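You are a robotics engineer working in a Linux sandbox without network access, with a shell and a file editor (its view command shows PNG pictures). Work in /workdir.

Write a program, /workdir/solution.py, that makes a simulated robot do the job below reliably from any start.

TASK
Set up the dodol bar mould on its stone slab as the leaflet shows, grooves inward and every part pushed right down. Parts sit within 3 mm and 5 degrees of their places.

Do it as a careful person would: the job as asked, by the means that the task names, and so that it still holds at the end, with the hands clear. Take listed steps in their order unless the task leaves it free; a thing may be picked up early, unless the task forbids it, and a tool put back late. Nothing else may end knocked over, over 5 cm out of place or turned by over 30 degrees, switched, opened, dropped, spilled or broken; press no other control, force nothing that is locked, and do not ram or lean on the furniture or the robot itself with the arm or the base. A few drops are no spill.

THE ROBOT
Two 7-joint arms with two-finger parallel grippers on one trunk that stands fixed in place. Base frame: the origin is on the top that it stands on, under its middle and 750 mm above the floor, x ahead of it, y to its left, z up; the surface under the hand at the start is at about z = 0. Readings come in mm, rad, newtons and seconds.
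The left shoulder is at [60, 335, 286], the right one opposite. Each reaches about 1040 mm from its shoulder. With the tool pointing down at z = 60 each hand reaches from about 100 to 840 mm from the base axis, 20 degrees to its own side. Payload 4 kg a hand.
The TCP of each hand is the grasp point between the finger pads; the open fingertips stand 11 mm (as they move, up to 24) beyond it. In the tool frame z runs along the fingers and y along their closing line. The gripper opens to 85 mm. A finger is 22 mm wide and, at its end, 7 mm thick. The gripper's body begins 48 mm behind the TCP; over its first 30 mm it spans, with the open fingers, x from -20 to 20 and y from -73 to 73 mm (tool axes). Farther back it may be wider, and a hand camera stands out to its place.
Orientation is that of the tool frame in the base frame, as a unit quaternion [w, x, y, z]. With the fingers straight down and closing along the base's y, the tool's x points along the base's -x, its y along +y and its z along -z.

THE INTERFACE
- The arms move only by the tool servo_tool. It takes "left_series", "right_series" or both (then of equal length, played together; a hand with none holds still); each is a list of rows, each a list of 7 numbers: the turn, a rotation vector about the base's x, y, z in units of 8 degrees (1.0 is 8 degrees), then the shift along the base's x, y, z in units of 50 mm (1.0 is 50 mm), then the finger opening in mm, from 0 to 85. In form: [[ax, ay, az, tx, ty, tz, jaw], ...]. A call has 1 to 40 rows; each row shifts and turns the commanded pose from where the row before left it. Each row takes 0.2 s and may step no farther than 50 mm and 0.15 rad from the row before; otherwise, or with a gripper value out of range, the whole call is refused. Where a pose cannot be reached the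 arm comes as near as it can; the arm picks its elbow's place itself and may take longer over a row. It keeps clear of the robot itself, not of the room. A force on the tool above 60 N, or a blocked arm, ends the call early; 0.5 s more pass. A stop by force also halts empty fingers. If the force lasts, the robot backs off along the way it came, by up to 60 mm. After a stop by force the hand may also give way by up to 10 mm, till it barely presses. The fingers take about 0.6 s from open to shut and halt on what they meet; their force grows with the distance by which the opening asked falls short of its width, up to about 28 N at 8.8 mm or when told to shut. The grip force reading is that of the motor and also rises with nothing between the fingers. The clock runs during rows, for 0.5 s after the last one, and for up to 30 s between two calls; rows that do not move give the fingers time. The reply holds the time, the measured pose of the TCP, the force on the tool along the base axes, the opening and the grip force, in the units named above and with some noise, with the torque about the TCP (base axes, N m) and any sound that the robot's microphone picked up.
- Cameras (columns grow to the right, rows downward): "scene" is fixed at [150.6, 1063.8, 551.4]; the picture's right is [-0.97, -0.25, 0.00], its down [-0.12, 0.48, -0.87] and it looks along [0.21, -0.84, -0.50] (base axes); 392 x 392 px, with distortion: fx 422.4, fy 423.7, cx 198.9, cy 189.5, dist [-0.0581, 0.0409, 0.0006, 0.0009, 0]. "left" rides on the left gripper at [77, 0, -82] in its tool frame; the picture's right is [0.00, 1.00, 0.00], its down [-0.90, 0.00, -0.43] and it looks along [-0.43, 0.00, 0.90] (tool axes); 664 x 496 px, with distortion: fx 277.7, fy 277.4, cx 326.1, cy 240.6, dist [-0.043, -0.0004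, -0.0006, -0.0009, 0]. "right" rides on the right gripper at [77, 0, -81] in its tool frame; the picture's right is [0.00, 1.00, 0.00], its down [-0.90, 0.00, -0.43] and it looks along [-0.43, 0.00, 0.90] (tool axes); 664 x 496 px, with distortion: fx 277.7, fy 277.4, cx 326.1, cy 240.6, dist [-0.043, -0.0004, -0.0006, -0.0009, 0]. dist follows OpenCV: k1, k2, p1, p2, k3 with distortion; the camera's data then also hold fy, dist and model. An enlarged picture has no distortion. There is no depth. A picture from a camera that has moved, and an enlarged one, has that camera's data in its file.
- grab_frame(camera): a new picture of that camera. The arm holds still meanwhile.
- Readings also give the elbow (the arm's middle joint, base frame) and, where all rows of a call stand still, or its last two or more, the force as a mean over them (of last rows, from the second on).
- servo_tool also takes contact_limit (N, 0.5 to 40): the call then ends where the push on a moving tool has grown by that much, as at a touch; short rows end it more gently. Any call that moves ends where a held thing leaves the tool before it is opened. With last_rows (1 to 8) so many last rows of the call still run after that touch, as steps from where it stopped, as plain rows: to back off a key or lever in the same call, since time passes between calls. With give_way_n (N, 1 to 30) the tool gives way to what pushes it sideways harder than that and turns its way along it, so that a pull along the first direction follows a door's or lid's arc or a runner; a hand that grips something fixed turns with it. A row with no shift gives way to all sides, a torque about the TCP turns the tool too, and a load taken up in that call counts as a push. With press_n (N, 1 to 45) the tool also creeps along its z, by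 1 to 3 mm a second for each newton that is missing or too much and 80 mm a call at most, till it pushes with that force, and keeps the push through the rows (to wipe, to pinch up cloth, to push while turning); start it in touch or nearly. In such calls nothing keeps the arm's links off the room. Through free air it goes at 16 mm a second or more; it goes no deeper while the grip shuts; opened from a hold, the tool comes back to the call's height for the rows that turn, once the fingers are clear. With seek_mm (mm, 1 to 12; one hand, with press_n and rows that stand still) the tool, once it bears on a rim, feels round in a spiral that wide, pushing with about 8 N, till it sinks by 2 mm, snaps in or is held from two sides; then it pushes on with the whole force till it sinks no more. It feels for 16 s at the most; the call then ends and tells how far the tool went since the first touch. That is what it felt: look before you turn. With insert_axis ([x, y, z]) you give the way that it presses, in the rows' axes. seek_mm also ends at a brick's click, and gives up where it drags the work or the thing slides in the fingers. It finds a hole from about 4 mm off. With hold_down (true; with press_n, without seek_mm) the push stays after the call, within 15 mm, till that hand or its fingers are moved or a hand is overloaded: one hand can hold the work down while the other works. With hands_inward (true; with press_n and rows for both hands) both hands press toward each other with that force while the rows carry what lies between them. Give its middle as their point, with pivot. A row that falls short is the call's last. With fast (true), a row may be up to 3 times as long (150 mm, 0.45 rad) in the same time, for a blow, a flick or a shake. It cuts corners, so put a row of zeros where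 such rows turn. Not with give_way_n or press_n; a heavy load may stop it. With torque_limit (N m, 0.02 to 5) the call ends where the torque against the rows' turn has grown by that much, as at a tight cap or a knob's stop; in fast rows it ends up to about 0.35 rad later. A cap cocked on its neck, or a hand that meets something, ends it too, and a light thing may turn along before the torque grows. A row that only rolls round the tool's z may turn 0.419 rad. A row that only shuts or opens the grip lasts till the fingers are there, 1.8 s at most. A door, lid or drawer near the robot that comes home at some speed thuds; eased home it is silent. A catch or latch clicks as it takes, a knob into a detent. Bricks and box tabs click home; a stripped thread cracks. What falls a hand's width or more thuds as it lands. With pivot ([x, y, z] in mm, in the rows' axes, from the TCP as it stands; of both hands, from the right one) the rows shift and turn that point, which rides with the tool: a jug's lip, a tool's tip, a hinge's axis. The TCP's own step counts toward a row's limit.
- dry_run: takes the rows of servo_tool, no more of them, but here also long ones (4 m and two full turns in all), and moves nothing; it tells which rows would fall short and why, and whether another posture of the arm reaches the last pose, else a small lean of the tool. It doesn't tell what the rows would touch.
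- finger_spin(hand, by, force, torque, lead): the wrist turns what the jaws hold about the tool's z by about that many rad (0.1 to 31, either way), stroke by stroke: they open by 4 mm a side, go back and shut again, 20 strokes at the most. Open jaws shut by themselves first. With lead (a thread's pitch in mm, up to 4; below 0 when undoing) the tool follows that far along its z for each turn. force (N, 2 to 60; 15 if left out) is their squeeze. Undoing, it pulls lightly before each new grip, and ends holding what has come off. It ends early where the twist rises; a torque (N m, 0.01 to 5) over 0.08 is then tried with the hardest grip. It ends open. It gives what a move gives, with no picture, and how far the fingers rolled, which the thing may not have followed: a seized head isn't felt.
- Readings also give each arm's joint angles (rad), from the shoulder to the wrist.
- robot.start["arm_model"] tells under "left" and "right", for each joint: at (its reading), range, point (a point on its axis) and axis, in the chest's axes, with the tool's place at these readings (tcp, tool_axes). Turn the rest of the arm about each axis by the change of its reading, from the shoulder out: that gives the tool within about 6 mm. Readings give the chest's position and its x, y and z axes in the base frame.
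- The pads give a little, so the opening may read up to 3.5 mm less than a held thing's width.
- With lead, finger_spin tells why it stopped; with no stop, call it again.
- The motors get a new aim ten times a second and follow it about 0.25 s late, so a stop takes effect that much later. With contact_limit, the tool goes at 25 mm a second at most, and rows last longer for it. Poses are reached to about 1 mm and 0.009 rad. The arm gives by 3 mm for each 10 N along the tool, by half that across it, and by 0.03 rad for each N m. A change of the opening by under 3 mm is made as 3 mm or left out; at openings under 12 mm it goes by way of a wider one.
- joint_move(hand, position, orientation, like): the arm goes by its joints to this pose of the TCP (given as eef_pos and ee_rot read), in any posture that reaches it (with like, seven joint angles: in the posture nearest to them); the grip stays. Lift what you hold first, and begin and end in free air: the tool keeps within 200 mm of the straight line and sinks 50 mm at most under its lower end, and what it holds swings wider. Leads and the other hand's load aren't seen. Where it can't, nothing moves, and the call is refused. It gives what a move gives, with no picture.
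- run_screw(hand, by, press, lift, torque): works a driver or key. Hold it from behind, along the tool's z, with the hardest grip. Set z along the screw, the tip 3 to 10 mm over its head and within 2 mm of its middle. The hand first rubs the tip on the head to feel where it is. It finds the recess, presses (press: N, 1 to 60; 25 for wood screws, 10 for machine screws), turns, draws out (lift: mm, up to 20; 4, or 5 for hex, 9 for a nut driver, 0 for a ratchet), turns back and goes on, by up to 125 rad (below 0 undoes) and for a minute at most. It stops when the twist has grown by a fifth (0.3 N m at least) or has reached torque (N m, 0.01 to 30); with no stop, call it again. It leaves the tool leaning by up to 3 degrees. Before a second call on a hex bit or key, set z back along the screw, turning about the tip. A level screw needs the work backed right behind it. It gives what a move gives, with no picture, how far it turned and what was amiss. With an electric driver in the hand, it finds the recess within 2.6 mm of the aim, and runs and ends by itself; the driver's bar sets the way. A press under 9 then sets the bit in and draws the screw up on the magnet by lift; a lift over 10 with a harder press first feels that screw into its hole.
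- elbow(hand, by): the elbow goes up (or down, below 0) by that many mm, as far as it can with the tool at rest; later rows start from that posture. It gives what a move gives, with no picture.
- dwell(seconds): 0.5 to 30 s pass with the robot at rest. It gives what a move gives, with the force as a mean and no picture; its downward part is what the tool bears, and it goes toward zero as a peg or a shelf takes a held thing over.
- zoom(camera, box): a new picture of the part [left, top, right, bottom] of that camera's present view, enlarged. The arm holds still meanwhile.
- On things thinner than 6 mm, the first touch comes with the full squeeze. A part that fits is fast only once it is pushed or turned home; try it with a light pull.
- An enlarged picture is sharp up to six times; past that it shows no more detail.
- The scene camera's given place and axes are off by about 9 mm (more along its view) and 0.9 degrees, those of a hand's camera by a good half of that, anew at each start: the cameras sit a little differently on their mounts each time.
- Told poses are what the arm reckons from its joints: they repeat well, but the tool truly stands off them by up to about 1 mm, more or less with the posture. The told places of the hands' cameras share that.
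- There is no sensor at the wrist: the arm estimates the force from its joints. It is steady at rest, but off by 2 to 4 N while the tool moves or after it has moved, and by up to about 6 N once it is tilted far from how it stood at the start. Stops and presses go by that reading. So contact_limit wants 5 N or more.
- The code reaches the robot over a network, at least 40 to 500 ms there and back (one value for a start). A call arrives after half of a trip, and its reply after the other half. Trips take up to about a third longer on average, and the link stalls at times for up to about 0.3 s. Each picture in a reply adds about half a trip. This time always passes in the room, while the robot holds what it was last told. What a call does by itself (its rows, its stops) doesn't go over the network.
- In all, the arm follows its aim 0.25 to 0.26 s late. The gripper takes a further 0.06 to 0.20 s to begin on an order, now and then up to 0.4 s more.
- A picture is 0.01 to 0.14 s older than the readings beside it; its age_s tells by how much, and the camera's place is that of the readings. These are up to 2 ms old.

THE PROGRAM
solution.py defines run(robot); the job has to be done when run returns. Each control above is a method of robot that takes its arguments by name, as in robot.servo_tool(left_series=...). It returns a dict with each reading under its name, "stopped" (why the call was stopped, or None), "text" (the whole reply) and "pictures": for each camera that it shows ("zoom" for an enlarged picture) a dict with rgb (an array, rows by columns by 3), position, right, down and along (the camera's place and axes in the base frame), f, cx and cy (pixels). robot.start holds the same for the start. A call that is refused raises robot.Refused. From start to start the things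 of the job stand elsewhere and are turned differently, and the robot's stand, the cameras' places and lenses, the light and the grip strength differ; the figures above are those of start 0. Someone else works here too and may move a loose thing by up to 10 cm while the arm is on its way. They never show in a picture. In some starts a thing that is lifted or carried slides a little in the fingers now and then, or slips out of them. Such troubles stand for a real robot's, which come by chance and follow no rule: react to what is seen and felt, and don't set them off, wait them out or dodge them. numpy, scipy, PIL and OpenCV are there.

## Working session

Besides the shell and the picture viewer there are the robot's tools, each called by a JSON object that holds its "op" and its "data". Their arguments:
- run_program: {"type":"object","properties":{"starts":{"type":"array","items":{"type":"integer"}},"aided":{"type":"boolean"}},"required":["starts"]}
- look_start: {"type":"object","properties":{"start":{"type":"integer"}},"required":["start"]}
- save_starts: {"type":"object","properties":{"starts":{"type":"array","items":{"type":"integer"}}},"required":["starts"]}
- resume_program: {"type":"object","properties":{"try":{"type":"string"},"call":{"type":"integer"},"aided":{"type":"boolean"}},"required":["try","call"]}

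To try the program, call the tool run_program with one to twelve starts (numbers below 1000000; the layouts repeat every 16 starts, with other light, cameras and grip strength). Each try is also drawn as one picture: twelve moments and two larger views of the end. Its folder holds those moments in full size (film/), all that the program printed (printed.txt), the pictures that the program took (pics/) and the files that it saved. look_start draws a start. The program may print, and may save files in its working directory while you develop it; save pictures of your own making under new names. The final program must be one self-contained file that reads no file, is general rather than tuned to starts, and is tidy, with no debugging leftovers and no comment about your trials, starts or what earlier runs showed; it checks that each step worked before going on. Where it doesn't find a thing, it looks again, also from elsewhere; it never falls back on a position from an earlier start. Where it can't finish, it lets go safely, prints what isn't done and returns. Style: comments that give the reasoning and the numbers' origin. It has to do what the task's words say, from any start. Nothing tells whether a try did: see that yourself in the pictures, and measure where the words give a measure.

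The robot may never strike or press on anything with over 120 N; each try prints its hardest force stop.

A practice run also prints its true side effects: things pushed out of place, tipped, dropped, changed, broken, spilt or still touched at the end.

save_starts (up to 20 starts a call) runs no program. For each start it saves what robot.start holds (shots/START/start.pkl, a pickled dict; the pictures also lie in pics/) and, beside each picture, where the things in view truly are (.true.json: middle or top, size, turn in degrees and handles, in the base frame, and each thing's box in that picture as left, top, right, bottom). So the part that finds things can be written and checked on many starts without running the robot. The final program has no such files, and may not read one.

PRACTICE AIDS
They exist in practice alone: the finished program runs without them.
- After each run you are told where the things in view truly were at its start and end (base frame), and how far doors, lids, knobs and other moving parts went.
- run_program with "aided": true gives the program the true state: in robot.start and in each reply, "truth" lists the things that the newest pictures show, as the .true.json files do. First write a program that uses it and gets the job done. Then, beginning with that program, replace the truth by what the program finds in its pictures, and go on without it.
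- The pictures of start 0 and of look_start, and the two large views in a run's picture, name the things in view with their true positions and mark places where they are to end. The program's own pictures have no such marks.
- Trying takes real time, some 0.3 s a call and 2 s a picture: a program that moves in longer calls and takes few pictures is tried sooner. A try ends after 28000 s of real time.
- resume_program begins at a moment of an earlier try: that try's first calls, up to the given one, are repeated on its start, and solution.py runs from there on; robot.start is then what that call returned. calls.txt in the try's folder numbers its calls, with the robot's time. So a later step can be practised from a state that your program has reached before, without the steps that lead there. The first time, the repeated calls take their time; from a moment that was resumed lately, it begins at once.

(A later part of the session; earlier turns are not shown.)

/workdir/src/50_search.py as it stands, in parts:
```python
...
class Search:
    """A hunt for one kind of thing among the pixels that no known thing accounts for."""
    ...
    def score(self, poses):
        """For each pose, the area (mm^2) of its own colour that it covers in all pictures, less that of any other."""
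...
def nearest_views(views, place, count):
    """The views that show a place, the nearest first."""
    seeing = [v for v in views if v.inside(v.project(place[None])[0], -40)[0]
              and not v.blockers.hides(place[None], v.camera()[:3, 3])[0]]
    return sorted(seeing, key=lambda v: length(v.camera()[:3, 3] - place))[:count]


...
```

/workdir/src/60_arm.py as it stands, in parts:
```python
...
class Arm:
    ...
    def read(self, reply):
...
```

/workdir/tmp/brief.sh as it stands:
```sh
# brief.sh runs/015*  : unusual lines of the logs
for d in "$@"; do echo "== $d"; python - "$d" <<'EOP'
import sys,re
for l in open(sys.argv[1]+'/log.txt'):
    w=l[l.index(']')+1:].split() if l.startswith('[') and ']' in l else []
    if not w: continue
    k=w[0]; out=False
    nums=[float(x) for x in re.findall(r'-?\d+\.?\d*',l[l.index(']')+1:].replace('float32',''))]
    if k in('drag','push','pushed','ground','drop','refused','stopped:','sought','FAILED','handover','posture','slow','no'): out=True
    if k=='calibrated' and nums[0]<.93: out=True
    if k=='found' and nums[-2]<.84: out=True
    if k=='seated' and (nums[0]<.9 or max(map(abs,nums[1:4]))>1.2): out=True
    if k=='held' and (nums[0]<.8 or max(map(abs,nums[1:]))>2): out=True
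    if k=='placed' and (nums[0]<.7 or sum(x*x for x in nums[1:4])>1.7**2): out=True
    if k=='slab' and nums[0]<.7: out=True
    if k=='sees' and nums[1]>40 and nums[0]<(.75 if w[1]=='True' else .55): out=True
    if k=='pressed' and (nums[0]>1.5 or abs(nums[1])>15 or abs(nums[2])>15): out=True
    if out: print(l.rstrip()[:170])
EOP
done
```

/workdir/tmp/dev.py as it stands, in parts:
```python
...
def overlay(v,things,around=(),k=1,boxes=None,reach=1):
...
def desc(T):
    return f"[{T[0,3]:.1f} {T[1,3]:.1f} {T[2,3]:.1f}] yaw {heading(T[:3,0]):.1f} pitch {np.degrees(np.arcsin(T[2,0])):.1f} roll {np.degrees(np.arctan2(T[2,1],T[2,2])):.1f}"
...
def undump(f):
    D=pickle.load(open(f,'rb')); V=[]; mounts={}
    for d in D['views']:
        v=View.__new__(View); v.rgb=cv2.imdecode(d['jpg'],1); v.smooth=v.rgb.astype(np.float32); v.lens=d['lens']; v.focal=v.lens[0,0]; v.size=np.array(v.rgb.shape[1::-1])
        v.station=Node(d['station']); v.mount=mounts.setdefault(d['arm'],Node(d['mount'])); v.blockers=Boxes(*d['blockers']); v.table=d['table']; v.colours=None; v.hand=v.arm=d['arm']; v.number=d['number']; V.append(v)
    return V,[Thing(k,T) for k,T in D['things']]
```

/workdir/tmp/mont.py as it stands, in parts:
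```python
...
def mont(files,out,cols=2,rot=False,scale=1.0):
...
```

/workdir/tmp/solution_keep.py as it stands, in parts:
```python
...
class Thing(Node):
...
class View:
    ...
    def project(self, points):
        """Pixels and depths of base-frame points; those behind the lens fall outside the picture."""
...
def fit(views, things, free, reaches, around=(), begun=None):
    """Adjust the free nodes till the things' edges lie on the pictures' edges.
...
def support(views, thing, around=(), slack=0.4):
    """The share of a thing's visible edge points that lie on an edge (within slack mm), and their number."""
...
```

{"op": "run_program", "data": {"starts": [42,33,34,36,37,38,39,40,47,58]}}

```text
start 42: the program ran to its end; ended at 941 s after 347 calls; force stops 0; side effects: none; picture: runs/019_start42/film.png
truly, at the start (base frame, mm): stone mould slab middle [405.0, -109.0, 26.0], turned -82.0 degrees; grooved side rail middle [146.0, 213.0, 28.0], turned -19.0 degrees; grooved side rail middle [298.0, 211.0, 29.0], turned -99.0 degrees; end board middle [428.0, -462.0, 29.0], turned -101.0 degrees; end board middle [512.0, -363.0, 21.0], turned 89.0 degrees; mould divider middle [235.0, -412.0, 34.0], turned -90.0 degrees; mould divider middle [290.0, -412.0, 34.0], turned -90.0 degrees; mould divider middle [345.0, -412.0, 34.0], turned -90.0 degrees; tie clip middle [379.0, 119.0, 16.0], turned -137.0 degrees; tie clip middle [459.0, 281.0, 22.0], turned 95.0 degrees; bar mould leaflet middle [634.0, -43.0, 133.0], turned -92.0 degrees; bar mould parts board middle [345.0, -412.0, 10.0], turned -90.0 degrees; bar mould parts board middle [327.0, 206.0, 11.0], turned -99.0 degrees
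truly, at the end (base frame, mm): stone mould slab middle [405.0, -109.0, 26.0], turned -82.0 degrees; grooved side rail middle [351.0, -117.0, 48.0], turned 98.0 degrees; grooved side rail middle [460.0, -101.0, 48.0], turned -82.0 degrees; end board middle [393.0, -28.0, 48.0], turned 8.0 degrees; end board middle [417.0, -190.0, 48.0], turned 8.0 degrees; mould divider middle [411.0, -148.0, 53.0], turned 8.0 degrees; mould divider middle [405.0, -109.0, 53.0], turned 8.0 degrees; mould divider middle [399.0, -70.0, 53.0], turned -172.0 degrees; tie clip middle [390.0, -5.0, 74.0], turned -171.0 degrees; tie clip middle [421.0, -213.0, 74.0], turned -172.0 degrees; bar mould parts board middle [345.0, -412.0, 10.0], turned -90.0 degrees; bar mould parts board middle [327.0, 206.0, 11.0], turned -99.0 degrees
Mishap: the right arm was stopped on its way: stopped (right hand): the held thing left the tool; the commanded pose is now the measured one.
The mould is set up.

start 33: the program ran to its end; ended at 669 s after 288 calls; force stops 0; side effects: none; picture: runs/019_start33/film.png
truly, at the start (base frame, mm): stone mould slab middle [396.0, -56.0, 26.0], turned -92.0 degrees; grooved side rail middle [238.0, 316.0, 29.0], turned 80.0 degrees; grooved side rail middle [312.0, 216.0, 29.0], turned -101.0 degrees; end board middle [367.0, -437.0, 29.0], turned -5.0 degrees; end board middle [453.0, -300.0, 29.0], turned -4.0 degrees; mould divider middle [240.0, -364.0, 34.0], turned -89.0 degrees; mould divider middle [295.0, -363.0, 34.0], turned -89.0 degrees; mould divider middle [350.0, -362.0, 34.0], turned -89.0 degrees; tie clip middle [370.0, 235.0, 27.0], turned -91.0 degrees; tie clip middle [442.0, 263.0, 27.0], turned -117.0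 degrees; bar mould leaflet middle [625.0, 2.0, 133.0], turned -89.0 degrees; bar mould parts board middle [315.0, 236.0, 11.0], turned -91.0 degrees; bar mould parts board middle [350.0, -362.0, 10.0], turned -89.0 degrees
truly, at the end (base frame, mm): stone mould slab middle [396.0, -56.0, 26.0], turned -93.0 degrees; grooved side rail middle [341.0, -54.0, 48.0], turned 88.0 degrees; grooved side rail middle [451.0, -58.0, 48.0], turned -92.0 degrees; end board middle [393.0, -137.0, 48.0], turned -2.0 degrees; end board middle [400.0, 27.0, 48.0], turned -2.0 degrees; mould divider middle [395.0, -94.0, 53.0], turned -2.0 degrees; mould divider middle [396.0, -55.0, 53.0], turned -2.0 degrees; mould divider middle [399.0, -16.0, 53.0], turned -2.0 degrees; tie clip middle [401.0, 49.0, 74.0], turned 178.0 degrees; tie clip middle [392.0, -161.0, 74.0], turned 178.0 degrees; bar mould parts board middle [350.0, -362.0, 10.0], turned -89.0 degrees; bar mould parts board middle [315.0, 236.0, 11.0], turned -91.0 degrees; bar mould leaflet middle [625.0, 2.0, 133.0], turned -89.0 degrees
The mould is set up.

start 34: the program ran to its end; ended at 1320 s after 468 calls; force stops 0; side effects: none; picture: runs/019_start34/film.png
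truly, at the start (base frame, mm): stone mould slab middle [292.0, -47.0, 26.0], turned 14.0 degrees; grooved side rail middle [238.0, 324.0, 29.0], turned -105.0 degrees; grooved side rail middle [291.0, 338.0, 29.0], turned -100.0 degrees; end board middle [425.0, -407.0, 29.0], turned 162.0 degrees; end board middle [466.0, -247.0, 29.0], turned 134.0 degrees; mould divider middle [235.0, -312.0, 34.0], turned -90.0 degrees; mould divider middle [290.0, -312.0, 34.0], turned -90.0 degrees; mould divider middle [345.0, -312.0, 34.0], turned -90.0 degrees; tie clip middle [392.0, 369.0, 27.0], turned -88.0 degrees; tie clip middle [389.0, 258.0, 25.0], turned -177.0 degrees; bar mould leaflet middle [625.0, 22.0, 133.0], turned -90.0 degrees; bar mould parts board middle [345.0, -312.0, 10.0], turned -90.0 degrees; bar mould parts board middle [321.0, 332.0, 11.0], turned -100.0 degrees
truly, at the end (base frame, mm): stone mould slab middle [292.0, -47.0, 26.0], turned 14.0 degrees; grooved side rail middle [279.0, 7.0, 48.0], turned 14.0 degrees; grooved side rail middle [305.0, -100.0, 48.0], turned -166.0 degrees; end board middle [212.0, -66.0, 48.0], turned 104.0 degrees; end board middle [372.0, -27.0, 48.0], turned -76.0 degrees; mould divider middle [254.0, -56.0, 53.0], turned 104.0 degrees; mould divider middle [292.0, -47.0, 53.0], turned 104.0 degrees; mould divider middle [330.0, -37.0, 53.0], turned 104.0 degrees; tie clip middle [190.0, -71.0, 74.0], turned -76.0 degrees; tie clip middle [394.0, -22.0, 74.0], turned 104.0 degrees; bar mould parts board middle [321.0, 332.0, 11.0], turned -100.0 degrees; bar mould parts board middle [345.0, -312.0, 10.0], turned -90.0 degrees; bar mould leaflet middle [625.0, 22.0, 133.0], turned -90.0 degrees
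Mishap: the right arm was stopped on its way: stopped (right hand): the held thing left the tool; the commanded pose is now the measured one.
Mishap: a end board isn't where it was.
Mishap: a end board isn't where it was.
Mishap: a end board isn't where it was.
The mould is set up.

start 36: the program ran to its end; ended at 560 s after 280 calls; force stops 0; side effects: none; picture: runs/019_start36/film.png
truly, at the start (base frame, mm): stone mould slab middle [381.0, 0.0, 26.0], turned -85.0 degrees; grooved side rail middle [202.0, 379.0, 29.0], turned 105.0 degrees; grooved side rail middle [328.0, 312.0, 29.0], turned -88.0 degrees; end board middle [305.0, -191.0, 29.0], turned 164.0 degrees; end board middle [510.0, -271.0, 21.0], turned -88.0 degrees; mould divider middle [235.0, -312.0, 34.0], turned -90.0 degrees; mould divider middle [290.0, -312.0, 34.0], turned -90.0 degrees; mould divider middle [345.0, -312.0, 34.0], turned -90.0 degrees; tie clip middle [385.0, 312.0, 27.0], turned -94.0 degrees; tie clip middle [481.0, 294.0, 25.0], turned 18.0 degrees; bar mould leaflet middle [641.0, -40.0, 133.0], turned -90.0 degrees; bar mould parts board middle [345.0, -312.0, 10.0], turned -90.0 degrees; bar mould parts board middle [330.0, 316.0, 11.0], turned -94.0 degrees
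truly, at the end (base frame, mm): stone mould slab middle [381.0, 0.0, 26.0], turned -85.0 degrees; grooved side rail middle [326.0, -5.0, 48.0], turned 95.0 degrees; grooved side rail middle [436.0, 4.0, 48.0], turned -85.0 degrees; end board middle [374.0, 82.0, 48.0], turned -175.0 degrees; end board middle [388.0, -82.0, 48.0], turned 5.0 degrees; mould divider middle [384.0, -39.0, 53.0], turned 5.0 degrees; mould divider middle [380.0, 0.0, 53.0], turned 5.0 degrees; mould divider middle [377.0, 39.0, 53.0], turned -175.0 degrees; tie clip middle [372.0, 104.0, 74.0], turned -175.0 degrees; tie clip middle [389.0, -105.0, 74.0], turned 4.0 degrees; bar mould parts board middle [345.0, -312.0, 10.0], turned -90.0 degrees; bar mould parts board middle [330.0, 316.0, 11.0], turned -94.0 degrees
The mould is set up.

start 37: the program ran to its end; ended at 569 s after 287 calls; force stops 0; side effects: none; picture: runs/019_start37/film.png
truly, at the start (base frame, mm): stone mould slab middle [296.0, -59.0, 26.0], turned -98.0 degrees; grooved side rail middle [101.0, 235.0, 27.0], turned -171.0 degrees; grooved side rail middle [268.0, 259.0, 29.0], turned -93.0 degrees; end board middle [371.0, -369.0, 29.0], turned -90.0 degrees; end board middle [403.0, -312.0, 29.0], turned -93.0 degrees; mould divider middle [201.0, -369.0, 34.0], turned -90.0 degrees; mould divider middle [256.0, -369.0, 34.0], turned -90.0 degrees; mould divider middle [311.0, -369.0, 34.0], turned -90.0 degrees; tie clip middle [353.0, 254.0, 27.0], turned -93.0 degrees; tie clip middle [456.0, 332.0, 21.0], turned -3.0 degrees; bar mould leaflet middle [588.0, -48.0, 133.0], turned -88.0 degrees; bar mould parts board middle [311.0, -369.0, 10.0], turned -90.0 degrees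; bar mould parts board middle [298.0, 257.0, 11.0], turned -93.0 degrees
truly, at the end (base frame, mm): stone mould slab middle [296.0, -59.0, 26.0], turned -98.0 degrees; grooved side rail middle [242.0, -51.0, 48.0], turned 82.0 degrees; grooved side rail middle [351.0, -66.0, 48.0], turned -98.0 degrees; end board middle [285.0, -140.0, 48.0], turned -8.0 degrees; end board middle [308.0, 22.0, 48.0], turned 172.0 degrees; mould divider middle [291.0, -97.0, 53.0], turned -8.0 degrees; mould divider middle [297.0, -59.0, 53.0], turned 172.0 degrees; mould divider middle [302.0, -20.0, 53.0], turned 172.0 degrees; tie clip middle [311.0, 45.0, 74.0], turned 172.0 degrees; tie clip middle [281.0, -163.0, 74.0], turned -8.0 degrees; bar mould parts board middle [311.0, -369.0, 10.0], turned -90.0 degrees; bar mould parts board middle [298.0, 257.0, 11.0], turned -93.0 degrees
The mould is set up.

start 38: the program ran to its end; ended at 2708 s after 859 calls; force stops 0; side effects: none; picture: runs/019_start38/film.png
truly, at the start (base frame, mm): stone mould slab middle [358.0, -240.0, 26.0], turned -173.0 degrees; grooved side rail middle [143.0, 87.0, 26.0], turned -128.0 degrees; grooved side rail middle [329.0, 106.0, 29.0], turned 87.0 degrees; end board middle [384.0, -623.0, 29.0], turned 150.0 degrees; end board middle [468.0, -530.0, 29.0], turned -94.0 degrees; mould divider middle [238.0, -515.0, 34.0], turned -94.0 degrees; mould divider middle [293.0, -518.0, 34.0], turned -94.0 degrees; mould divider middle [348.0, -522.0, 34.0], turned -94.0 degrees; tie clip middle [390.0, 157.0, 27.0], turned -78.0 degrees; tie clip middle [493.0, 192.0, 21.0], turned 119.0 degrees; bar mould parts board middle [348.0, -522.0, 10.0], turned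 -94.0 degrees; bar mould parts board middle [337.0, 146.0, 11.0], turned -78.0 degrees; bar mould leaflet middle [635.0, -224.0, 133.0], turned -89.0 degrees
truly, at the end (base frame, mm): stone mould slab middle [358.0, -240.0, 26.0], turned -173.0 degrees; grooved side rail middle [365.0, -295.0, 48.0], turned -173.0 degrees; grooved side rail middle [351.0, -185.0, 48.0], turned 7.0 degrees; end board middle [277.0, -250.0, 48.0], turned 97.0 degrees; end board middle [440.0, -231.0, 48.0], turned 97.0 degrees; mould divider middle [359.0, -241.0, 53.0], turned -83.0 degrees; mould divider middle [320.0, -245.0, 53.0], turned 97.0 degrees; mould divider middle [397.0, -235.0, 53.0], turned 97.0 degrees; tie clip middle [254.0, -253.0, 74.0], turned -83.0 degrees; tie clip middle [462.0, -228.0, 74.0], turned 97.0 degrees; bar mould parts board middle [343.0, -522.0, 10.0], turned -94.0 degrees; bar mould parts board middle [337.0, 146.0, 11.0], turned -78.0 degrees
Mishap: the rail slipped out of the fingers.
Mishap: the right arm was stopped on its way: stopped (right hand): the held thing left the tool; the commanded pose is now the measured one.
Mishap: no grasp fitted a end board where it lay.
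Mishap: no grasp fitted a end board where it lay.
Mishap: no grasp fitted a end board where it lay.
Mishap: the right arm was stopped on its way: stopped (right hand): the held thing left the tool; the commanded pose is now the measured one.
Mishap: the divider slipped out of the fingers.
Mishap: no grasp fitted a divider where it lay.
Mishap: no grasp fitted a divider where it lay.
Mishap: no grasp fitted a divider where it lay.
Mishap: no grasp fitted a divider where it lay.
Mishap: the fingers shut to 0.0 mm on a divider of 52 mm.
Mishap: no grasp fitted a divider where it lay.
The mould is set up.

start 39: the program ran to its end; ended at 634 s after 283 calls; force stops 0; side effects: none; picture: runs/019_start39/film.png
truly, at the start (base frame, mm): stone mould slab middle [378.0, -105.0, 26.0], turned -92.0 degrees; grooved side rail middle [155.0, 140.0, 27.0], turned -119.0 degrees; grooved side rail middle [300.0, 229.0, 29.0], turned -88.0 degrees; end board middle [415.0, -530.0, 29.0], turned -95.0 degrees; end board middle [454.0, -377.0, 29.0], turned -103.0 degrees; mould divider middle [236.0, -449.0, 34.0], turned -89.0 degrees; mould divider middle [291.0, -448.0, 34.0], turned -89.0 degrees; mould divider middle [346.0, -447.0, 34.0], turned -89.0 degrees; tie clip middle [444.0, 170.0, 21.0], turned 20.0 degrees; tie clip middle [476.0, 254.0, 25.0], turned 160.0 degrees; bar mould parts board middle [346.0, -447.0, 10.0], turned -89.0 degrees; bar mould leaflet middle [639.0, -154.0, 133.0], turned -91.0 degrees; bar mould parts board middle [330.0, 230.0, 11.0], turned -88.0 degrees
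truly, at the end (base frame, mm): stone mould slab middle [378.0, -105.0, 26.0], turned -92.0 degrees; grooved side rail middle [323.0, -104.0, 48.0], turned 88.0 degrees; grooved side rail middle [433.0, -107.0, 48.0], turned -92.0 degrees; end board middle [375.0, -187.0, 48.0], turned 178.0 degrees; end board middle [381.0, -23.0, 48.0], turned 178.0 degrees; mould divider middle [377.0, -144.0, 53.0], turned -2.0 degrees; mould divider middle [379.0, -66.0, 53.0], turned -2.0 degrees; mould divider middle [379.0, -105.0, 53.0], turned -2.0 degrees; tie clip middle [375.0, -211.0, 74.0], turned -2.0 degrees; tie clip middle [382.0, -1.0, 74.0], turned 178.0 degrees; bar mould parts board middle [346.0, -447.0, 10.0], turned -89.0 degrees; bar mould parts board middle [330.0, 230.0, 11.0], turned -88.0 degrees
The mould is set up.

start 40: the program ran to its end; ended at 736 s after 342 calls; force stops 0; side effects: none; picture: runs/019_start40/film.png
truly, at the start (base frame, mm): stone mould slab middle [300.0, -66.0, 26.0], turned 9.0 degrees; grooved side rail middle [201.0, 243.0, 29.0], turned 80.0 degrees; grooved side rail middle [290.0, 270.0, 29.0], turned -92.0 degrees; end board middle [388.0, -336.0, 29.0], turned 74.0 degrees; end board middle [330.0, -279.0, 29.0], turned -112.0 degrees; mould divider middle [239.0, -399.0, 34.0], turned -93.0 degrees; mould divider middle [294.0, -401.0, 34.0], turned -93.0 degrees; mould divider middle [349.0, -404.0, 34.0], turned -93.0 degrees; tie clip middle [361.0, 282.0, 27.0], turned -98.0 degrees; tie clip middle [448.0, 268.0, 26.0], turned -19.0 degrees; bar mould leaflet middle [626.0, -12.0, 133.0], turned -88.0 degrees; bar mould parts board middle [307.0, 290.0, 11.0], turned -98.0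 degrees; bar mould parts board middle [349.0, -404.0, 10.0], turned -93.0 degrees
truly, at the end (base frame, mm): 
Mishap: the right arm was stopped on its way: stopped (right hand): the held thing left the tool; the commanded pose is now the measured one.
The mould is set up.

start 47: the program ran to its end; ended at 1277 s after 486 calls; force stops 0; side effects: none; picture: runs/019_start47/film.png
truly, at the start (base frame, mm): stone mould slab middle [336.0, 94.0, 26.0], turned -97.0 degrees; grooved side rail middle [190.0, 518.0, 28.0], turned -126.0 degrees; grooved side rail middle [317.0, 397.0, 29.0], turned -94.0 degrees; end board middle [405.0, -212.0, 29.0], turned -90.0 degrees; end board middle [395.0, -303.0, 29.0], turned 14.0 degrees; mould divider middle [235.0, -212.0, 34.0], turned -90.0 degrees; mould divider middle [290.0, -212.0, 34.0], turned -90.0 degrees; mould divider middle [345.0, -212.0, 34.0], turned -90.0 degrees; tie clip middle [406.0, 487.0, 22.0], turned 83.0 degrees; tie clip middle [364.0, 442.0, 25.0], turned 88.0 degrees; bar mould parts board middle [347.0, 395.0, 11.0], turned -94.0 degrees; bar mould leaflet middle [627.0, 113.0, 133.0], turned -91.0 degrees; bar mould parts board middle [345.0, -212.0, 10.0], turned -90.0 degrees
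truly, at the end (base frame, mm): stone mould slab middle [336.0, 94.0, 26.0], turned -97.0 degrees; grooved side rail middle [281.0, 101.0, 48.0], turned 83.0 degrees; grooved side rail middle [391.0, 88.0, 48.0], turned -97.0 degrees; end board middle [326.0, 14.0, 48.0], turned -7.0 degrees; end board middle [346.0, 176.0, 48.0], turned -7.0 degrees; mould divider middle [336.0, 95.0, 53.0], turned -7.0 degrees; mould divider middle [341.0, 134.0, 53.0], turned -7.0 degrees; mould divider middle [331.0, 56.0, 53.0], turned 173.0 degrees; tie clip middle [323.0, -9.0, 74.0], turned -7.0 degrees; tie clip middle [350.0, 199.0, 74.0], turned 173.0 degrees; bar mould parts board middle [347.0, 395.0, 11.0], turned -94.0 degrees; bar mould parts board middle [345.0, -212.0, 10.0], turned -90.0 degrees
Mishap: the right arm was stopped on its way: stopped (right hand): the held thing left the tool; the commanded pose is now the measured one.
Mishap: the hand met something on its way to the clip.
Mishap: the clip slipped out of the fingers.
The mould is set up.

start 58: the program ran to its end; ended at 674 s after 307 calls; force stops 0; side effects: none; picture: runs/019_start58/film.png
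truly, at the start (base frame, mm): stone mould slab middle [405.0, -109.0, 26.0], turned -82.0 degrees; grooved side rail middle [146.0, 213.0, 28.0], turned -19.0 degrees; grooved side rail middle [298.0, 211.0, 29.0], turned -99.0 degrees; end board middle [428.0, -462.0, 29.0], turned -101.0 degrees; end board middle [512.0, -363.0, 21.0], turned 89.0 degrees; mould divider middle [235.0, -412.0, 34.0], turned -90.0 degrees; mould divider middle [290.0, -412.0, 34.0], turned -90.0 degrees; mould divider middle [345.0, -412.0, 34.0], turned -90.0 degrees; tie clip middle [379.0, 119.0, 16.0], turned -137.0 degrees; tie clip middle [459.0, 281.0, 22.0], turned 95.0 degrees; bar mould leaflet middle [634.0, -43.0, 133.0], turned -92.0 degrees; bar mould parts board middle [345.0, -412.0, 10.0], turned -90.0 degrees; bar mould parts board middle [327.0, 206.0, 11.0], turned -99.0 degrees
truly, at the end (base frame, mm): stone mould slab middle [405.0, -109.0, 26.0], turned -82.0 degrees; grooved side rail middle [351.0, -117.0, 48.0], turned 98.0 degrees; grooved side rail middle [460.0, -100.0, 48.0], turned -82.0 degrees; end board middle [394.0, -28.0, 48.0], turned -172.0 degrees; end board middle [416.0, -190.0, 48.0], turned 8.0 degrees; mould divider middle [411.0, -147.0, 53.0], turned 8.0 degrees; mould divider middle [406.0, -109.0, 53.0], turned 8.0 degrees; mould divider middle [400.0, -70.0, 53.0], turned -172.0 degrees; tie clip middle [390.0, -5.0, 74.0], turned 9.0 degrees; tie clip middle [421.0, -213.0, 74.0], turned -171.0 degrees; bar mould parts board middle [345.0, -412.0, 10.0], turned -90.0 degrees; bar mould parts board middle [327.0, 206.0, 11.0], turned -99.0 degrees
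The mould is set up.
```

```bash
cd /workdir; bash tmp/brief.sh runs/019_start34 runs/019_start38 runs/019_start47 | grep -v "slow\|posture" | cut -c1-150 | head -150
```

```text
== runs/019_start34
[  129 p22]    held 0.98 [-0.37  0.27 -4.5   0.23 -0.23  0.04]
[  188 p36]    sees False divider 0.47 83
[  188 p36]    sees False end board 0.46 56
[  192 p36]    stopped: right joint_move stopped (right hand): the held thing left the tool; the commanded pose is now the measured one
[  192 p36] FAILED the right arm was stopped on its way: stopped (right hand): the held thing left the tool; the commanded pose is now the measured on
[  250 p54]    sees False end board 0.2 95
[  250 p54] FAILED a end board isn't where it was
[  306 p71]    sees False end board 0.46 79
[  308 p72]    sees False end board 0.19 95
[  308 p72] FAILED a end board isn't where it was
[  373 p89]    sees False end board 0.26 78
[  373 p89] FAILED a end board isn't where it was
== runs/019_start38
[  128 p20]    stopped: left servo_tool stopped in row 7 (left hand): the held thing left the tool; the commanded pose is now the measured one
[  128 p20] FAILED the rail slipped out of the fingers
[  145 p26]    no view: the left arm has no clear way to [ 370. -239.  241.]
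[  197 p39]    held 0.97 [ 0.15 -0.43 -3.21 -0.15 -0.06 -0.09]
[  253 p53]    stopped: right joint_move stopped (right hand): the held thing left the tool; the commanded pose is now the measured one
[  253 p53] FAILED the right arm was stopped on its way: stopped (right hand): the held thing left the tool; the commanded pose is now the measured on
[  270 p59]    no view: the left arm has no clear way to [ 370. -240.  241.]
[  325 p72]    held 0.96 [ 0.62 -0.06 -4.49 -0.02  1.25 -0.09]
[  348 p76] push end board [446.2 -340.2 6.2] y-174.7 p0.1 r89.0 right 0 [394.1 -338.2 31.5] y95.3 p-0.0 r-160.0 [29.02 -7.6   0.  ]
[  354 p76]    pushed [29.43 -8.    0.94] [-0.5  1.1  1. ]
[  356 p76] FAILED no grasp fitted a end board where it lay
[  372 p82]    no view: the left arm has no clear way to [ 370. -240.  241.]
[  415 p91] push end board [471.9 -344.2 6.2] y-174.5 p0.2 r89.3 right 85.0 [404.2 -283.6 28.9] y5.5 p-0.0 r-165.0 [ 7.74 -2.01  0.  ]
[  422 p91]    pushed [ 8.23 -2.81  0.25] [-0.6  0.3  0.3]
[  423 p91] FAILED no grasp fitted a end board where it lay
[  439 p97]    no view: the left arm has no clear way to [ 370. -239.  241.]
[  481 p106] push end board [476.5 -346.5 6.3] y-173.6 p0.2 r89.5 right 85.0 [469.4 -278.2 32.4] y6.4 p-0.0 r-165.0 [ 0.9  -7.95  0.  ]
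[  488 p106]    pushed [ 0.79 -8.36  0.81] [-1.1  1.   1.4]
[  489 p106] FAILED no grasp fitted a end board where it lay
[  504 p112]    no view: the left arm has no clear way to [ 370. -239.  241.]
[  550 p123] handover [372.7 -14.8 190.8] y-180.0 p-0.4 r135.0 [12.0 0.0 20.0] y180.0 p-0.0 r180.0
[  557 p125]    held 0.94 [-0.41 -1.25 -0.13 -0.48  0.17 -2.8 ]
[  650 p143]    stopped: right joint_move stopped (right hand): the held thing left the tool; the commanded pose is now the measured one
[  650 p143] FAILED the right arm was stopped on its way: stopped (right hand): the held thing left the tool; the commanded pose is now the measured o
[  666 p149]    no view: the left arm has no clear way to [ 370. -239.  241.]
[  713 p160]    stopped: right servo_tool stopped in row 5 (right hand): the held thing left the tool; the commanded pose is now the measured one
[  713 p160] FAILED the divider slipped out of the fingers
[  731 p166]    no view: the left arm has no clear way to [ 370. -239.  241.]
[  807 p185] push divider [369.5 -359.1 2.2] y177.8 p-0.3 r89.4 right 0 [311.3 -361.7 27.7] y-92.2 p-25.0 r180.0 [59.95 -2.33  0.  ]
[  816 p185]    pushed [59.91 -2.9   0.18] [-1.7 -0.5  0.5]
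[  817 p185] FAILED no grasp fitted a divider where it lay
[  835 p191]    no view: the left arm has no clear way to [ 370. -240.  241.]
[  875 p200] push divider [425.8 -356.9 2.5] y-176.4 p-0.2 r89.9 right 0 [364.5 -360.7 25.0] y3.6 p-0.0 r180.0 [59.88  3.72  0.  ]
[  883 p200]    pushed [59.29  3.63 -0.41] [-1.2 -0.3  0.9]
[  885 p200] FAILED no grasp fitted a divider where it lay
[  901 p206]    no view: the left arm has no clear way to [ 370. -240.  241.]
[  943 p215] push divider [485.0 -353.4 2.4] y-176.6 p0.2 r89.9 right 0 [486.6 -325.5 28.2] y3.4 p25.0 r-160.0 [ 0.48 -7.99  0.  ]
[  952 p215]    stopped: right servo_tool stopped in row 3 (right hand): the force on the tool changed by as much as was asked; the commanded pose now
[  953 p215] FAILED no grasp fitted a divider where it lay
[  969 p221]    no view: the left arm has no clear way to [ 370. -240.  241.]
[ 1005 p230] push divider [485.0 -353.4 2.5] y-176.6 p0.2 r90.0 right 0 [482.2 -326.0 28.3] y3.4 p25.0 r-160.0 [-2.28 -7.67  0.  ]
[ 1012 p230]    pushed [-1.55 -8.01 -0.17] [ 0.  -1.1 -0.4]
[ 1013 p230] FAILED no grasp fitted a divider where it lay
[ 1030 p236]    no view: the left arm has no clear way to [ 370. -239.  241.]
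[ 1072 p247]    stopped: right servo_tool stopped in row 4 (right hand): the force on the tool changed by as much as was asked; the commanded pose now
[ 1072 p247]    ground 1.26 [-0.8  0.3  1.3] [ 508.4  -355.96   20.86]
[ 1073 p247] FAILED the fingers shut to 0.0 mm on a divider of 52 mm
[ 1092 p253]    no view: the left arm has no clear way to [ 370. -239.  241.]
[ 1132 p262] push divider [484.7 -348.5 2.5] y-173.1 p0.2 r89.6 right 0 [513.2 -316.1 27.2] y96.9 p25.0 r180.0 [-1.81 -7.79  0.  ]
[ 1141 p262]    pushed [-1.19 -9.02  0.1 ] [-0.4  0.5 -0.4]
[ 1143 p262] FAILED no grasp fitted a divider where it lay
[ 1159 p268]    no view: the left arm has no clear way to [ 370. -239.  241.]
[ 1204 p279]    ground 3.83 [-3.2  0.2  4.5] [ 524.86 -351.16   18.61]
[ 1207 p279] handover [377.6 -11.0 184.3] y180.0 p-0.4 r135.0 [12.0 0.0 23.9] y180.0 p-0.0 r180.0
[ 1214 p281]    held 1.0 [ 2.53  2.52  0.75  0.49 -0.6   0.54]
[ 1239 p285]    held 0.99 [ 0.11 -0.19 -2.34  0.12  4.02 -0.09]
[ 1287 p297]    seated 0.97 [-1.36 -0.24  0.66  0.33 -0.15  0.09]
[ 1307 p301]    held 0.87 [ 0.23 -0.44 -3.18 -0.01  0.88 -0.23]
[ 1324 p306]    no view: the left arm has no clear way to [ 370. -240.  241.]
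== runs/019_start47
[  135 p18] found clip [405.0 486.5 22.7] y-97.2 p4.1 r-0.3 (np.float32(0.83963853), 400)
[  146 p18] found clip [362.5 441.4 24.9] y-92.6 p-0.8 r0.3 (np.float32(0.8110164), 429)
[  201 p30]    held 0.95 [ 0.31  0.25 -3.79 -0.37  0.79  0.25]
[  282 p54]    stopped: right joint_move stopped (right hand): the held thing left the tool; the commanded pose is now the measured one
[  282 p54] FAILED the right arm was stopped on its way: stopped (right hand): the held thing left the tool; the commanded pose is now the measured on
[  417 p76] found clip [372.4 440.8 30.5] y-89.3 p12.8 r86.7 (np.float32(0.7093488), 449)
[  491 p96]    stopped: right servo_tool stopped in row 6 (right hand): the force on the tool changed by as much as was asked; the commanded pose now 
[  491 p96]    ground 3.83 [-0.1 -0.3  1. ] [393.25 -98.17  24.93]
[  494 p96] handover [338.8 -18.7 185.4] y-169.3 p-10.9 r136.1 [-30.2 0.0 25.9] y180.0 p-15.0 r180.0
[  508 p98]    held 0.97 [0.48 4.09 0.12 2.06 0.05 0.08]
[  553 p112]    held 0.92 [ 0.07 -0.03 -2.45  0.02  0.53  0.06]
[  569 p117]    sees True clip 0.71 87 [370.4 439.6 31.2] y-91.5 p11.8 r87.2
[  570 p118]    sees True clip 0.71 110 [370.1 439.3 31.2] y-91.6 p11.8 r87.9
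[  571 p118]    stopped: left servo_tool stopped in row 1 (left hand): the force on the tool changed by as much as was asked; the commanded pose now l
[  571 p118] FAILED the hand met something on its way to the clip
[  687 p140] found clip [328.1 443.7 14.3] y88.7 p-1.3 r-95.3 (np.float32(0.75116324), 332)
[  704 p142]    stopped: left servo_tool stopped in row 6 (left hand): the held thing left the tool; the commanded pose is now the measured one
[  704 p142] FAILED the clip slipped out of the fingers
[  766 p160] handover [368.5 17.1 185.8] y-0.0 p-0.4 r135.0 [-0.0 0.0 27.0] y180.0 p-0.0 r180.0
[  775 p162]    held 0.78 [-1.35  2.49  0.24  3.72  0.13  2.2 ]
[  778 p164]    held 0.87 [-0.92 -0.35 -0.08 -4.48 -0.31 -0.13]
[  794 p166]    held 0.97 [ 1.69  0.05 -2.21  0.04 -0.28 -0.  ]
[  804 p170]    seated 0.9 [ 1.05  1.47  0.46  0.33 -0.    0.26]
[  831 p176] placed clip 0.99 [1.   1.37 0.49 1.14 0.09 0.14]
```

```bash
cd /workdir && cat tmp/span.sh; bash tmp/span.sh runs/019_start34 180 450 | cut -c1-170 | grep -v "placed\|furniture\|likely\|post\|miss\|entered\|down\|pressed"; ls runs/019_start34/v05*; cat tmp/mont.py
```

```text
# span.sh run t0 t1
python - "$@" <<'EOP'
import sys,re
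for l in open(sys.argv[1]+'/log.txt'):
    m=re.match(r'\[\s*(\d+) ',l)
    if m and int(sys.argv[2])<=int(m[1])<=int(sys.argv[3]) and 'sees False' not in l and 'placed' not in l and 'furniture' not in l: print(l.rstrip().replace('np.float32','')[:175])
EOP
[  180 p34] pick end board [424.4 -406.8 29.3] y-18.1 p-0.2 r-0.6 right cost -0.19 grasp [-0.0 0.0 20.0] y180.0 p-0.0 r180.0 28
[  186 p35]    sees True end board 0.98 61 [425.2 -405.6 29.3] y-18.2 p-0.1 r-0.1
[  188 p36]    sees True end board 1.0 76 [425.9 -406.0 29.3] y-18.3 p-0.1 r-0.1
[  190 p36]    gripped 12.0 [-0.3 -0.4  0.2]
[  191 p36] set end board right [370.5 -27.3 47.8] y103.5 p-0.0 r-0.1 tool [370.5 -27.3 67.8] y103.5 p-0.0 r179.9
[  192 p36]    stopped: right joint_move stopped (right hand): the held thing left the tool; the commanded pose is now the measured one
[  192 p36] FAILED the right arm was stopped on its way: stopped (right hand): the held thing left the tool; the commanded pose is now the measured one
[  241 p52] found end board [434.9 -372.6 28.6] y-23.4 p-1.0 r-0.3 ((0.94737697), 307)
[  242 p52] pick end board [434.8 -373.6 29.2] y-23.5 p-0.3 r-0.3 right cost -0.18 grasp [-0.0 0.0 20.0] y180.0 p-0.0 r180.0 28
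[  247 p53]    sees True end board 0.94 61 [435.8 -372.5 29.2] y-23.6 p-0.3 r-0.1
[  250 p54] FAILED a end board isn't where it was
[  300 p70] pick end board [434.7 -373.7 29.3] y-23.5 p-0.3 r-0.3 right cost -0.05 grasp [-0.0 0.0 20.0] y180.0 p-0.0 r180.0 28
[  306 p71]    sees True end board 0.96 61 [435.9 -372.3 29.3] y-23.7 p-0.3 r-0.2
[  308 p72] FAILED a end board isn't where it was
[  366 p88] pick end board [434.8 -373.9 29.3] y-23.5 p-0.3 r-0.3 right cost -0.13 grasp [-0.0 0.0 20.0] y180.0 p-0.0 r180.0 28
[  373 p89] FAILED a end board isn't where it was
[  428 p105] pick end board [465.8 -247.1 29.1] y-46.0 p-0.1 r0.0 right cost 0.36 grasp [0.0 -0.0 20.0] y-0.0 p-0.0 r180.0 28
[  432 p106]    sees True end board 1.0 58 [464.4 -245.2 29.1] y-46.2 p-0.1 r-0.0
[  435 p107]    sees True end board 0.96 80 [464.1 -245.2 29.2] y-46.2 p-0.0 r0.1
[  436 p107]    gripped 12.0 [ 1.4 -1.1  1.4]
[  438 p107] set end board right [371.1 -27.8 47.9] y103.5 p-0.0 r-0.1 tool [371.0 -27.8 67.9] y103.5 p-0.0 r179.9
[  447 p109]    slab 0.98 [291.4 -47.0 26.8] y13.4 p0.1 r-0.0
[  447 p109]    held 0.96 [ 1.08 -0.09  1.3   0.02  0.27 -0.35]
[  450 p111]    held 0.93 [-0.18  0.05 -0.04 -0.03 -0.01 -0.11]
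runs/019_start34/v053_pick.jpg
runs/019_start34/v054_pick.jpg
import sys,cv2,numpy as np
def mont(files,out,cols=2,rot=False,scale=1.0):
    ims=[cv2.imread(f) if isinstance(f,str) else f for f in files]
    if rot: ims=[i[::-1,::-1] for i in ims]
    H=max(i.shape[0] for i in ims);W=max(i.shape[1] for i in ims)
    ims=[cv2.copyMakeBorder(i,0,H-i.shape[0],0,W-i.shape[1],cv2.BORDER_CONSTANT) for i in ims]
    while len(ims)%cols: ims.append(np.zeros_like(ims[0]))
    m=np.vstack([np.hstack(ims[i:i+cols]) for i in range(0,len(ims),cols)])
    if scale!=1: m=cv2.resize(m,None,fx=scale,fy=scale,interpolation=cv2.INTER_AREA)
    cv2.imwrite(out,m)
if __name__=='__main__':
    a=sys.argv[1:]
    mont(a[3:],a[0],int(a[1]),a[2]=='1')
```

```bash
cd /workdir && bash tmp/span.sh runs/019_start47 282 770 | cut -c1-170 | grep "clip\|FAILED\|stopped"; ls runs/019_start47/v1[1-4]*
```

```text
[  282 p54]    stopped: right joint_move stopped (right hand): the held thing left the tool; the commanded pose is now the measured one
[  282 p54] FAILED the right arm was stopped on its way: stopped (right hand): the held thing left the tool; the commanded pose is now the measured one
[  329 p70] likely clip 0.85 [404.9 487.1 21.3] y-97.0 p3.5 r-0.0
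[  329 p70] likely clip 0.66 [362.8 441.9 24.6] y-92.2 p-0.1 r0.5
[  417 p76] found clip [372.4 440.8 30.5] y-89.3 p12.8 r86.7 ((0.7093488), 449)
[  491 p96]    stopped: right servo_tool stopped in row 6 (right hand): the force on the tool changed by as much as was asked; the commanded pose now lies on the row's li
[  539 p108] pick clip [404.9 486.8 21.5] y-97.0 p4.1 r-0.0 left cost 1.9 grasp [6.2 -0.0 29.0] y-0.0 p-15.0 r180.0 28
[  542 p109]    sees True clip 0.94 74 [404.8 486.7 21.5] y-97.1 p4.2 r-0.3
[  543 p110]    sees True clip 0.92 99 [405.0 487.1 21.4] y-97.1 p4.4 r0.1
[  546 p110] set clip left [323.2 -9.3 73.4] y-6.9 p-0.0 r0.0 tool [317.0 -8.6 102.4] y173.1 p-15.0 r180.0
[  564 p116] pick clip [372.3 440.2 30.9] y-89.4 p11.7 r86.4 left cost 3.12 grasp [-37.0 18.4 -3.0] y180.0 p-0.0 r-90.0 13
[  569 p117]    sees True clip 0.71 87 [370.4 439.6 31.2] y-91.5 p11.8 r87.2
[  570 p118]    sees True clip 0.71 110 [370.1 439.3 31.2] y-91.6 p11.8 r87.9
[  571 p118]    stopped: left servo_tool stopped in row 1 (left hand): the force on the tool changed by as much as was asked; the commanded pose now lies on the row's lin
[  571 p118] FAILED the hand met something on its way to the clip
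[  687 p140] found clip [328.1 443.7 14.3] y88.7 p-1.3 r-95.3 ((0.75116324), 332)
[  689 p140] pick clip [328.3 443.4 15.0] y88.3 p-1.5 r-95.7 left cost 4.56 grasp [37.0 -23.9 -3.0] y180.0 p-0.0 r90.0 13
[  699 p141]    sees True clip 0.96 95 [328.7 442.8 15.1] y87.6 p-1.5 r-94.7
[  701 p142]    sees True clip 0.98 124 [328.8 443.4 15.0] y87.7 p-1.5 r-93.2
[  704 p142]    stopped: left servo_tool stopped in row 6 (left hand): the held thing left the tool; the commanded pose is now the measured one
[  704 p142] FAILED the clip slipped out of the fingers
[  756 p158] found clip [281.3 528.2 15.9] y-131.5 p-1.7 r-89.8 ((0.87195045), 357)
[  757 p158] pick clip [281.2 528.5 15.4] y-131.8 p-2.8 r-90.2 left cost 3.57 grasp [-37.0 -18.4 -3.0] y180.0 p0.0 r90.0 13
[  761 p159]    sees True clip 0.9 94 [281.1 526.2 15.3] y-131.5 p-2.8 r-89.9
[  763 p160]    sees True clip 0.8 101 [281.3 525.9 15.3] y-131.3 p-2.6 r-88.6
runs/019_start47/v110_pick.jpg
runs/019_start47/v111_high.jpg
runs/019_start47/v112_high.jpg
runs/019_start47/v113_low.jpg
runs/019_start47/v114_low.jpg
runs/019_start47/v115_seated.jpg
runs/019_start47/v116_seated.jpg
runs/019_start47/v117_pick.jpg
runs/019_start47/v118_pick.jpg
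runs/019_start47/v141_pick.jpg
runs/019_start47/v142_pick.jpg
```

```bash
cd /workdir && python tmp/mont.py tmp/m.jpg 2 0 runs/019_start34/v053_pick.jpg runs/019_start34/v054_pick.jpg runs/019_start47/v110_pick.jpg runs/019_start47/v117_pick.jpg runs/019_start47/v118_pick.jpg runs/019_start47/v141_pick.jpg
```

```text
(no output)
```

View /workdir/tmp/m.jpg

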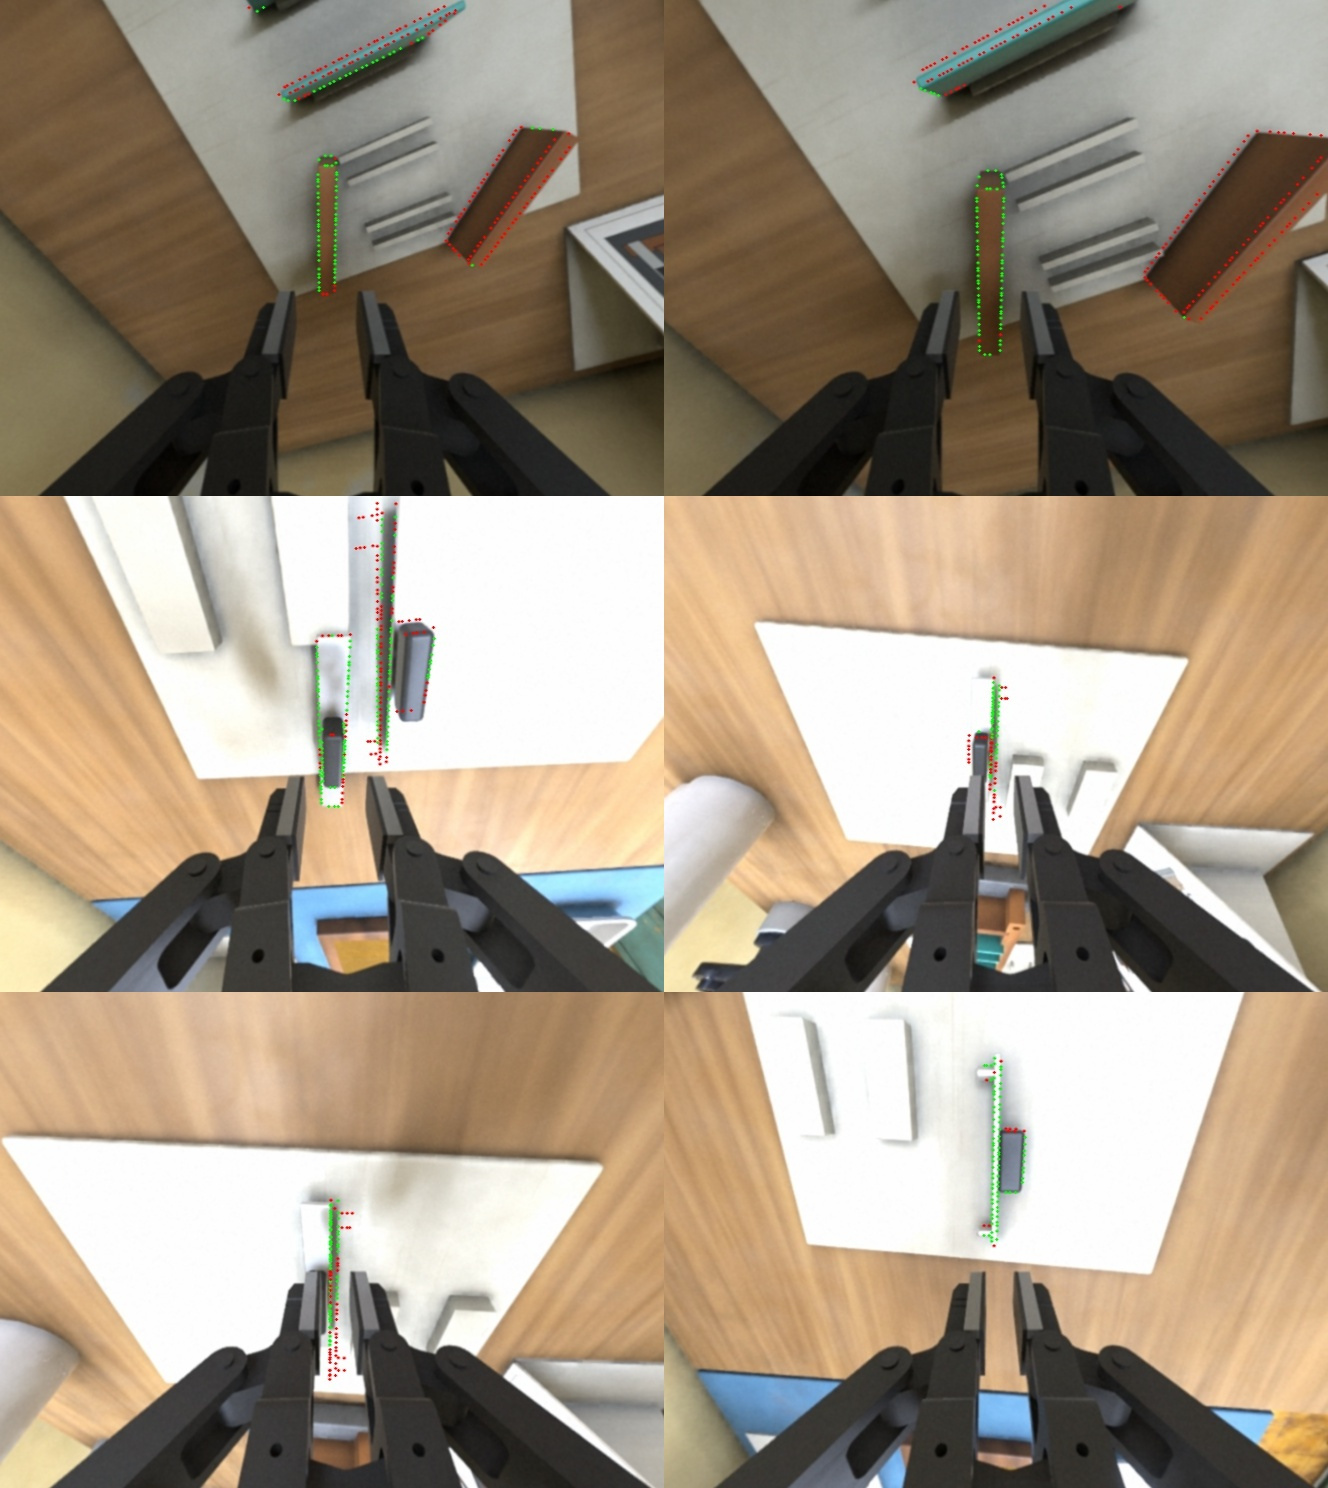

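```bash
cd /workdir && ls runs/019_start47/*.pkl; cat tmp/t22.py; cat > tmp/t25.py <<'EOF'
exec(open('/workdir/tmp/dev.py').read())
V0,T0_=undump('runs/019_start47/d018_stock.pkl'); V,T=undump(sys.argv[1])
true=[t for t in T0_ if t.kind=='clip'][1]; wrong=[t for t in T if t.kind=='clip'][1]
print(desc(true.local),desc(wrong.local))
known=[t for t in T if t is not wrong]
ims=[]
for views in (V0,V):
  for g in (true,wrong):
    seeing=nearest_views(views,g.local[:3,3],8)
    t=Thing('clip',g.local); print('raw',support(seeing,t,known),[ (v.number,round(float(support([v],t,known)[0]),2)) for v in seeing])
    fit(seeing,[t],{t:(2,1,4,2,2,1)},(3,1.5),known); print('  fit',support(seeing,t,known),desc(t.local), 'colour',Search('clip',views if False else seeing,known).score(t.local[None]))
    if views is V:
      for v in seeing[:4]:
        im=overlay(v,[t],known,3); p=(v.project(t.local[None,:3,3])[0][0]*3).astype(int); im=cv2.copyMakeBorder(im,200,200,200,200,0); ims.append(im[p[1]:p[1]+400,p[0]:p[0]+400])
mont(ims,'tmp/m.jpg',4)
EOF
OMP_NUM_THREADS=1 python tmp/t25.py $(ls runs/019_start47/*.pkl | sed -n 2p)
```

```text
runs/019_start47/d018_stock.pkl
runs/019_start47/d076_stock.pkl
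runs/019_start47/d140_stock.pkl
runs/019_start47/d158_stock.pkl
exec(open('/workdir/tmp/dev.py').read())
V,T=undump(sys.argv[1]); kind=sys.argv[2]; y=T[0].local[1,3]
T=[t for t in T if not(t.kind==kind and length(t.local[:2,3]-T[0].local[:2,3])>140)]
spots=DICE.uniform((0,y-570,0),(700,y+650,90),(150000,3))
for i in range(int(sys.argv[3])):
    t0=time.time(); t=find(kind,V,T,spots); print(t and desc(t.local), t and support(nearest_views(V,t.local[:3,3],8),t,T),'%.1f'%(time.time()-t0))
if len(sys.argv)>4:
    p=np.array(eval(sys.argv[4])); S=Search(kind,V,T); ims=[]
    for v in nearest_views(V,p,6):
        c=v.project(p[None].astype(float))[0][0].astype(int); i=V.index(v)
        cut=lambda im:cv2.resize(cv2.getRectSubPix(im,(200,150),tuple(map(float,c))),None,fx=1.5,fy=1.5)
        ims.append(np.hstack([cut(v.rgb[:,:,::-1].copy()),cut(cv2.cvtColor((S.maps[i]+128).astype(np.uint8) if 0 else (S.maps[i].astype(int)+128).astype(np.uint8),cv2.COLOR_GRAY2BGR))]))
    cv2.imwrite('/workdir/tmp/m.jpg',np.vstack([np.hstack(ims[i:i+2]) for i in range(0,len(ims)-1,2)]))
[362.5 441.3 25.3] yaw -92.3 pitch 0.0 roll 0.1 [372.3 440.2 30.9] yaw -89.4 pitch 11.7 roll 86.4
raw (np.float32(0.8316081), 430) [(5, 0.82), (6, 0.79), (7, 0.92), (4, 0.79), (3, 0.88), (8, 0.79), (2, 0.88), (18, 0.75)]
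  fit (np.float32(0.82842547), 430) [362.6 441.2 25.4] yaw -92.2 pitch 0.1 roll 0.1 colour [2084.36]
raw (np.float32(0.697306), 424) [(5, 0.81), (6, 0.6), (7, 0.91), (4, 0.49), (3, 0.89), (8, 0.28), (2, 0.8), (18, 0.46)]
  fit (np.float32(0.6960228), 425) [372.1 440.3 31.1] yaw -89.6 pitch 11.6 roll 86.8 colour [1749.86]
raw (np.float32(0.61427706), 421) [(75, 0.0), (74, 0.71), (76, 0.71), (73, 0.55), (57, 0.74), (58, 0.48), (59, 0.77), (56, 0.42)]
  fit (np.float32(0.61394566), 421) [362.7 441.4 24.9] yaw -92.2 pitch 0.2 roll 0.2 colour [1389.35]
raw (np.float32(0.71629846), 453) [(74, 0.85), (76, 0.96), (57, 0.8), (73, 0.43), (58, 0.62), (59, 0.9), (56, 0.53), (55, 0.88)]
  fit (np.float32(0.72319436), 453) [372.3 440.3 31.0] yaw -89.4 pitch 11.8 roll 86.4 colour [1626.03]
```

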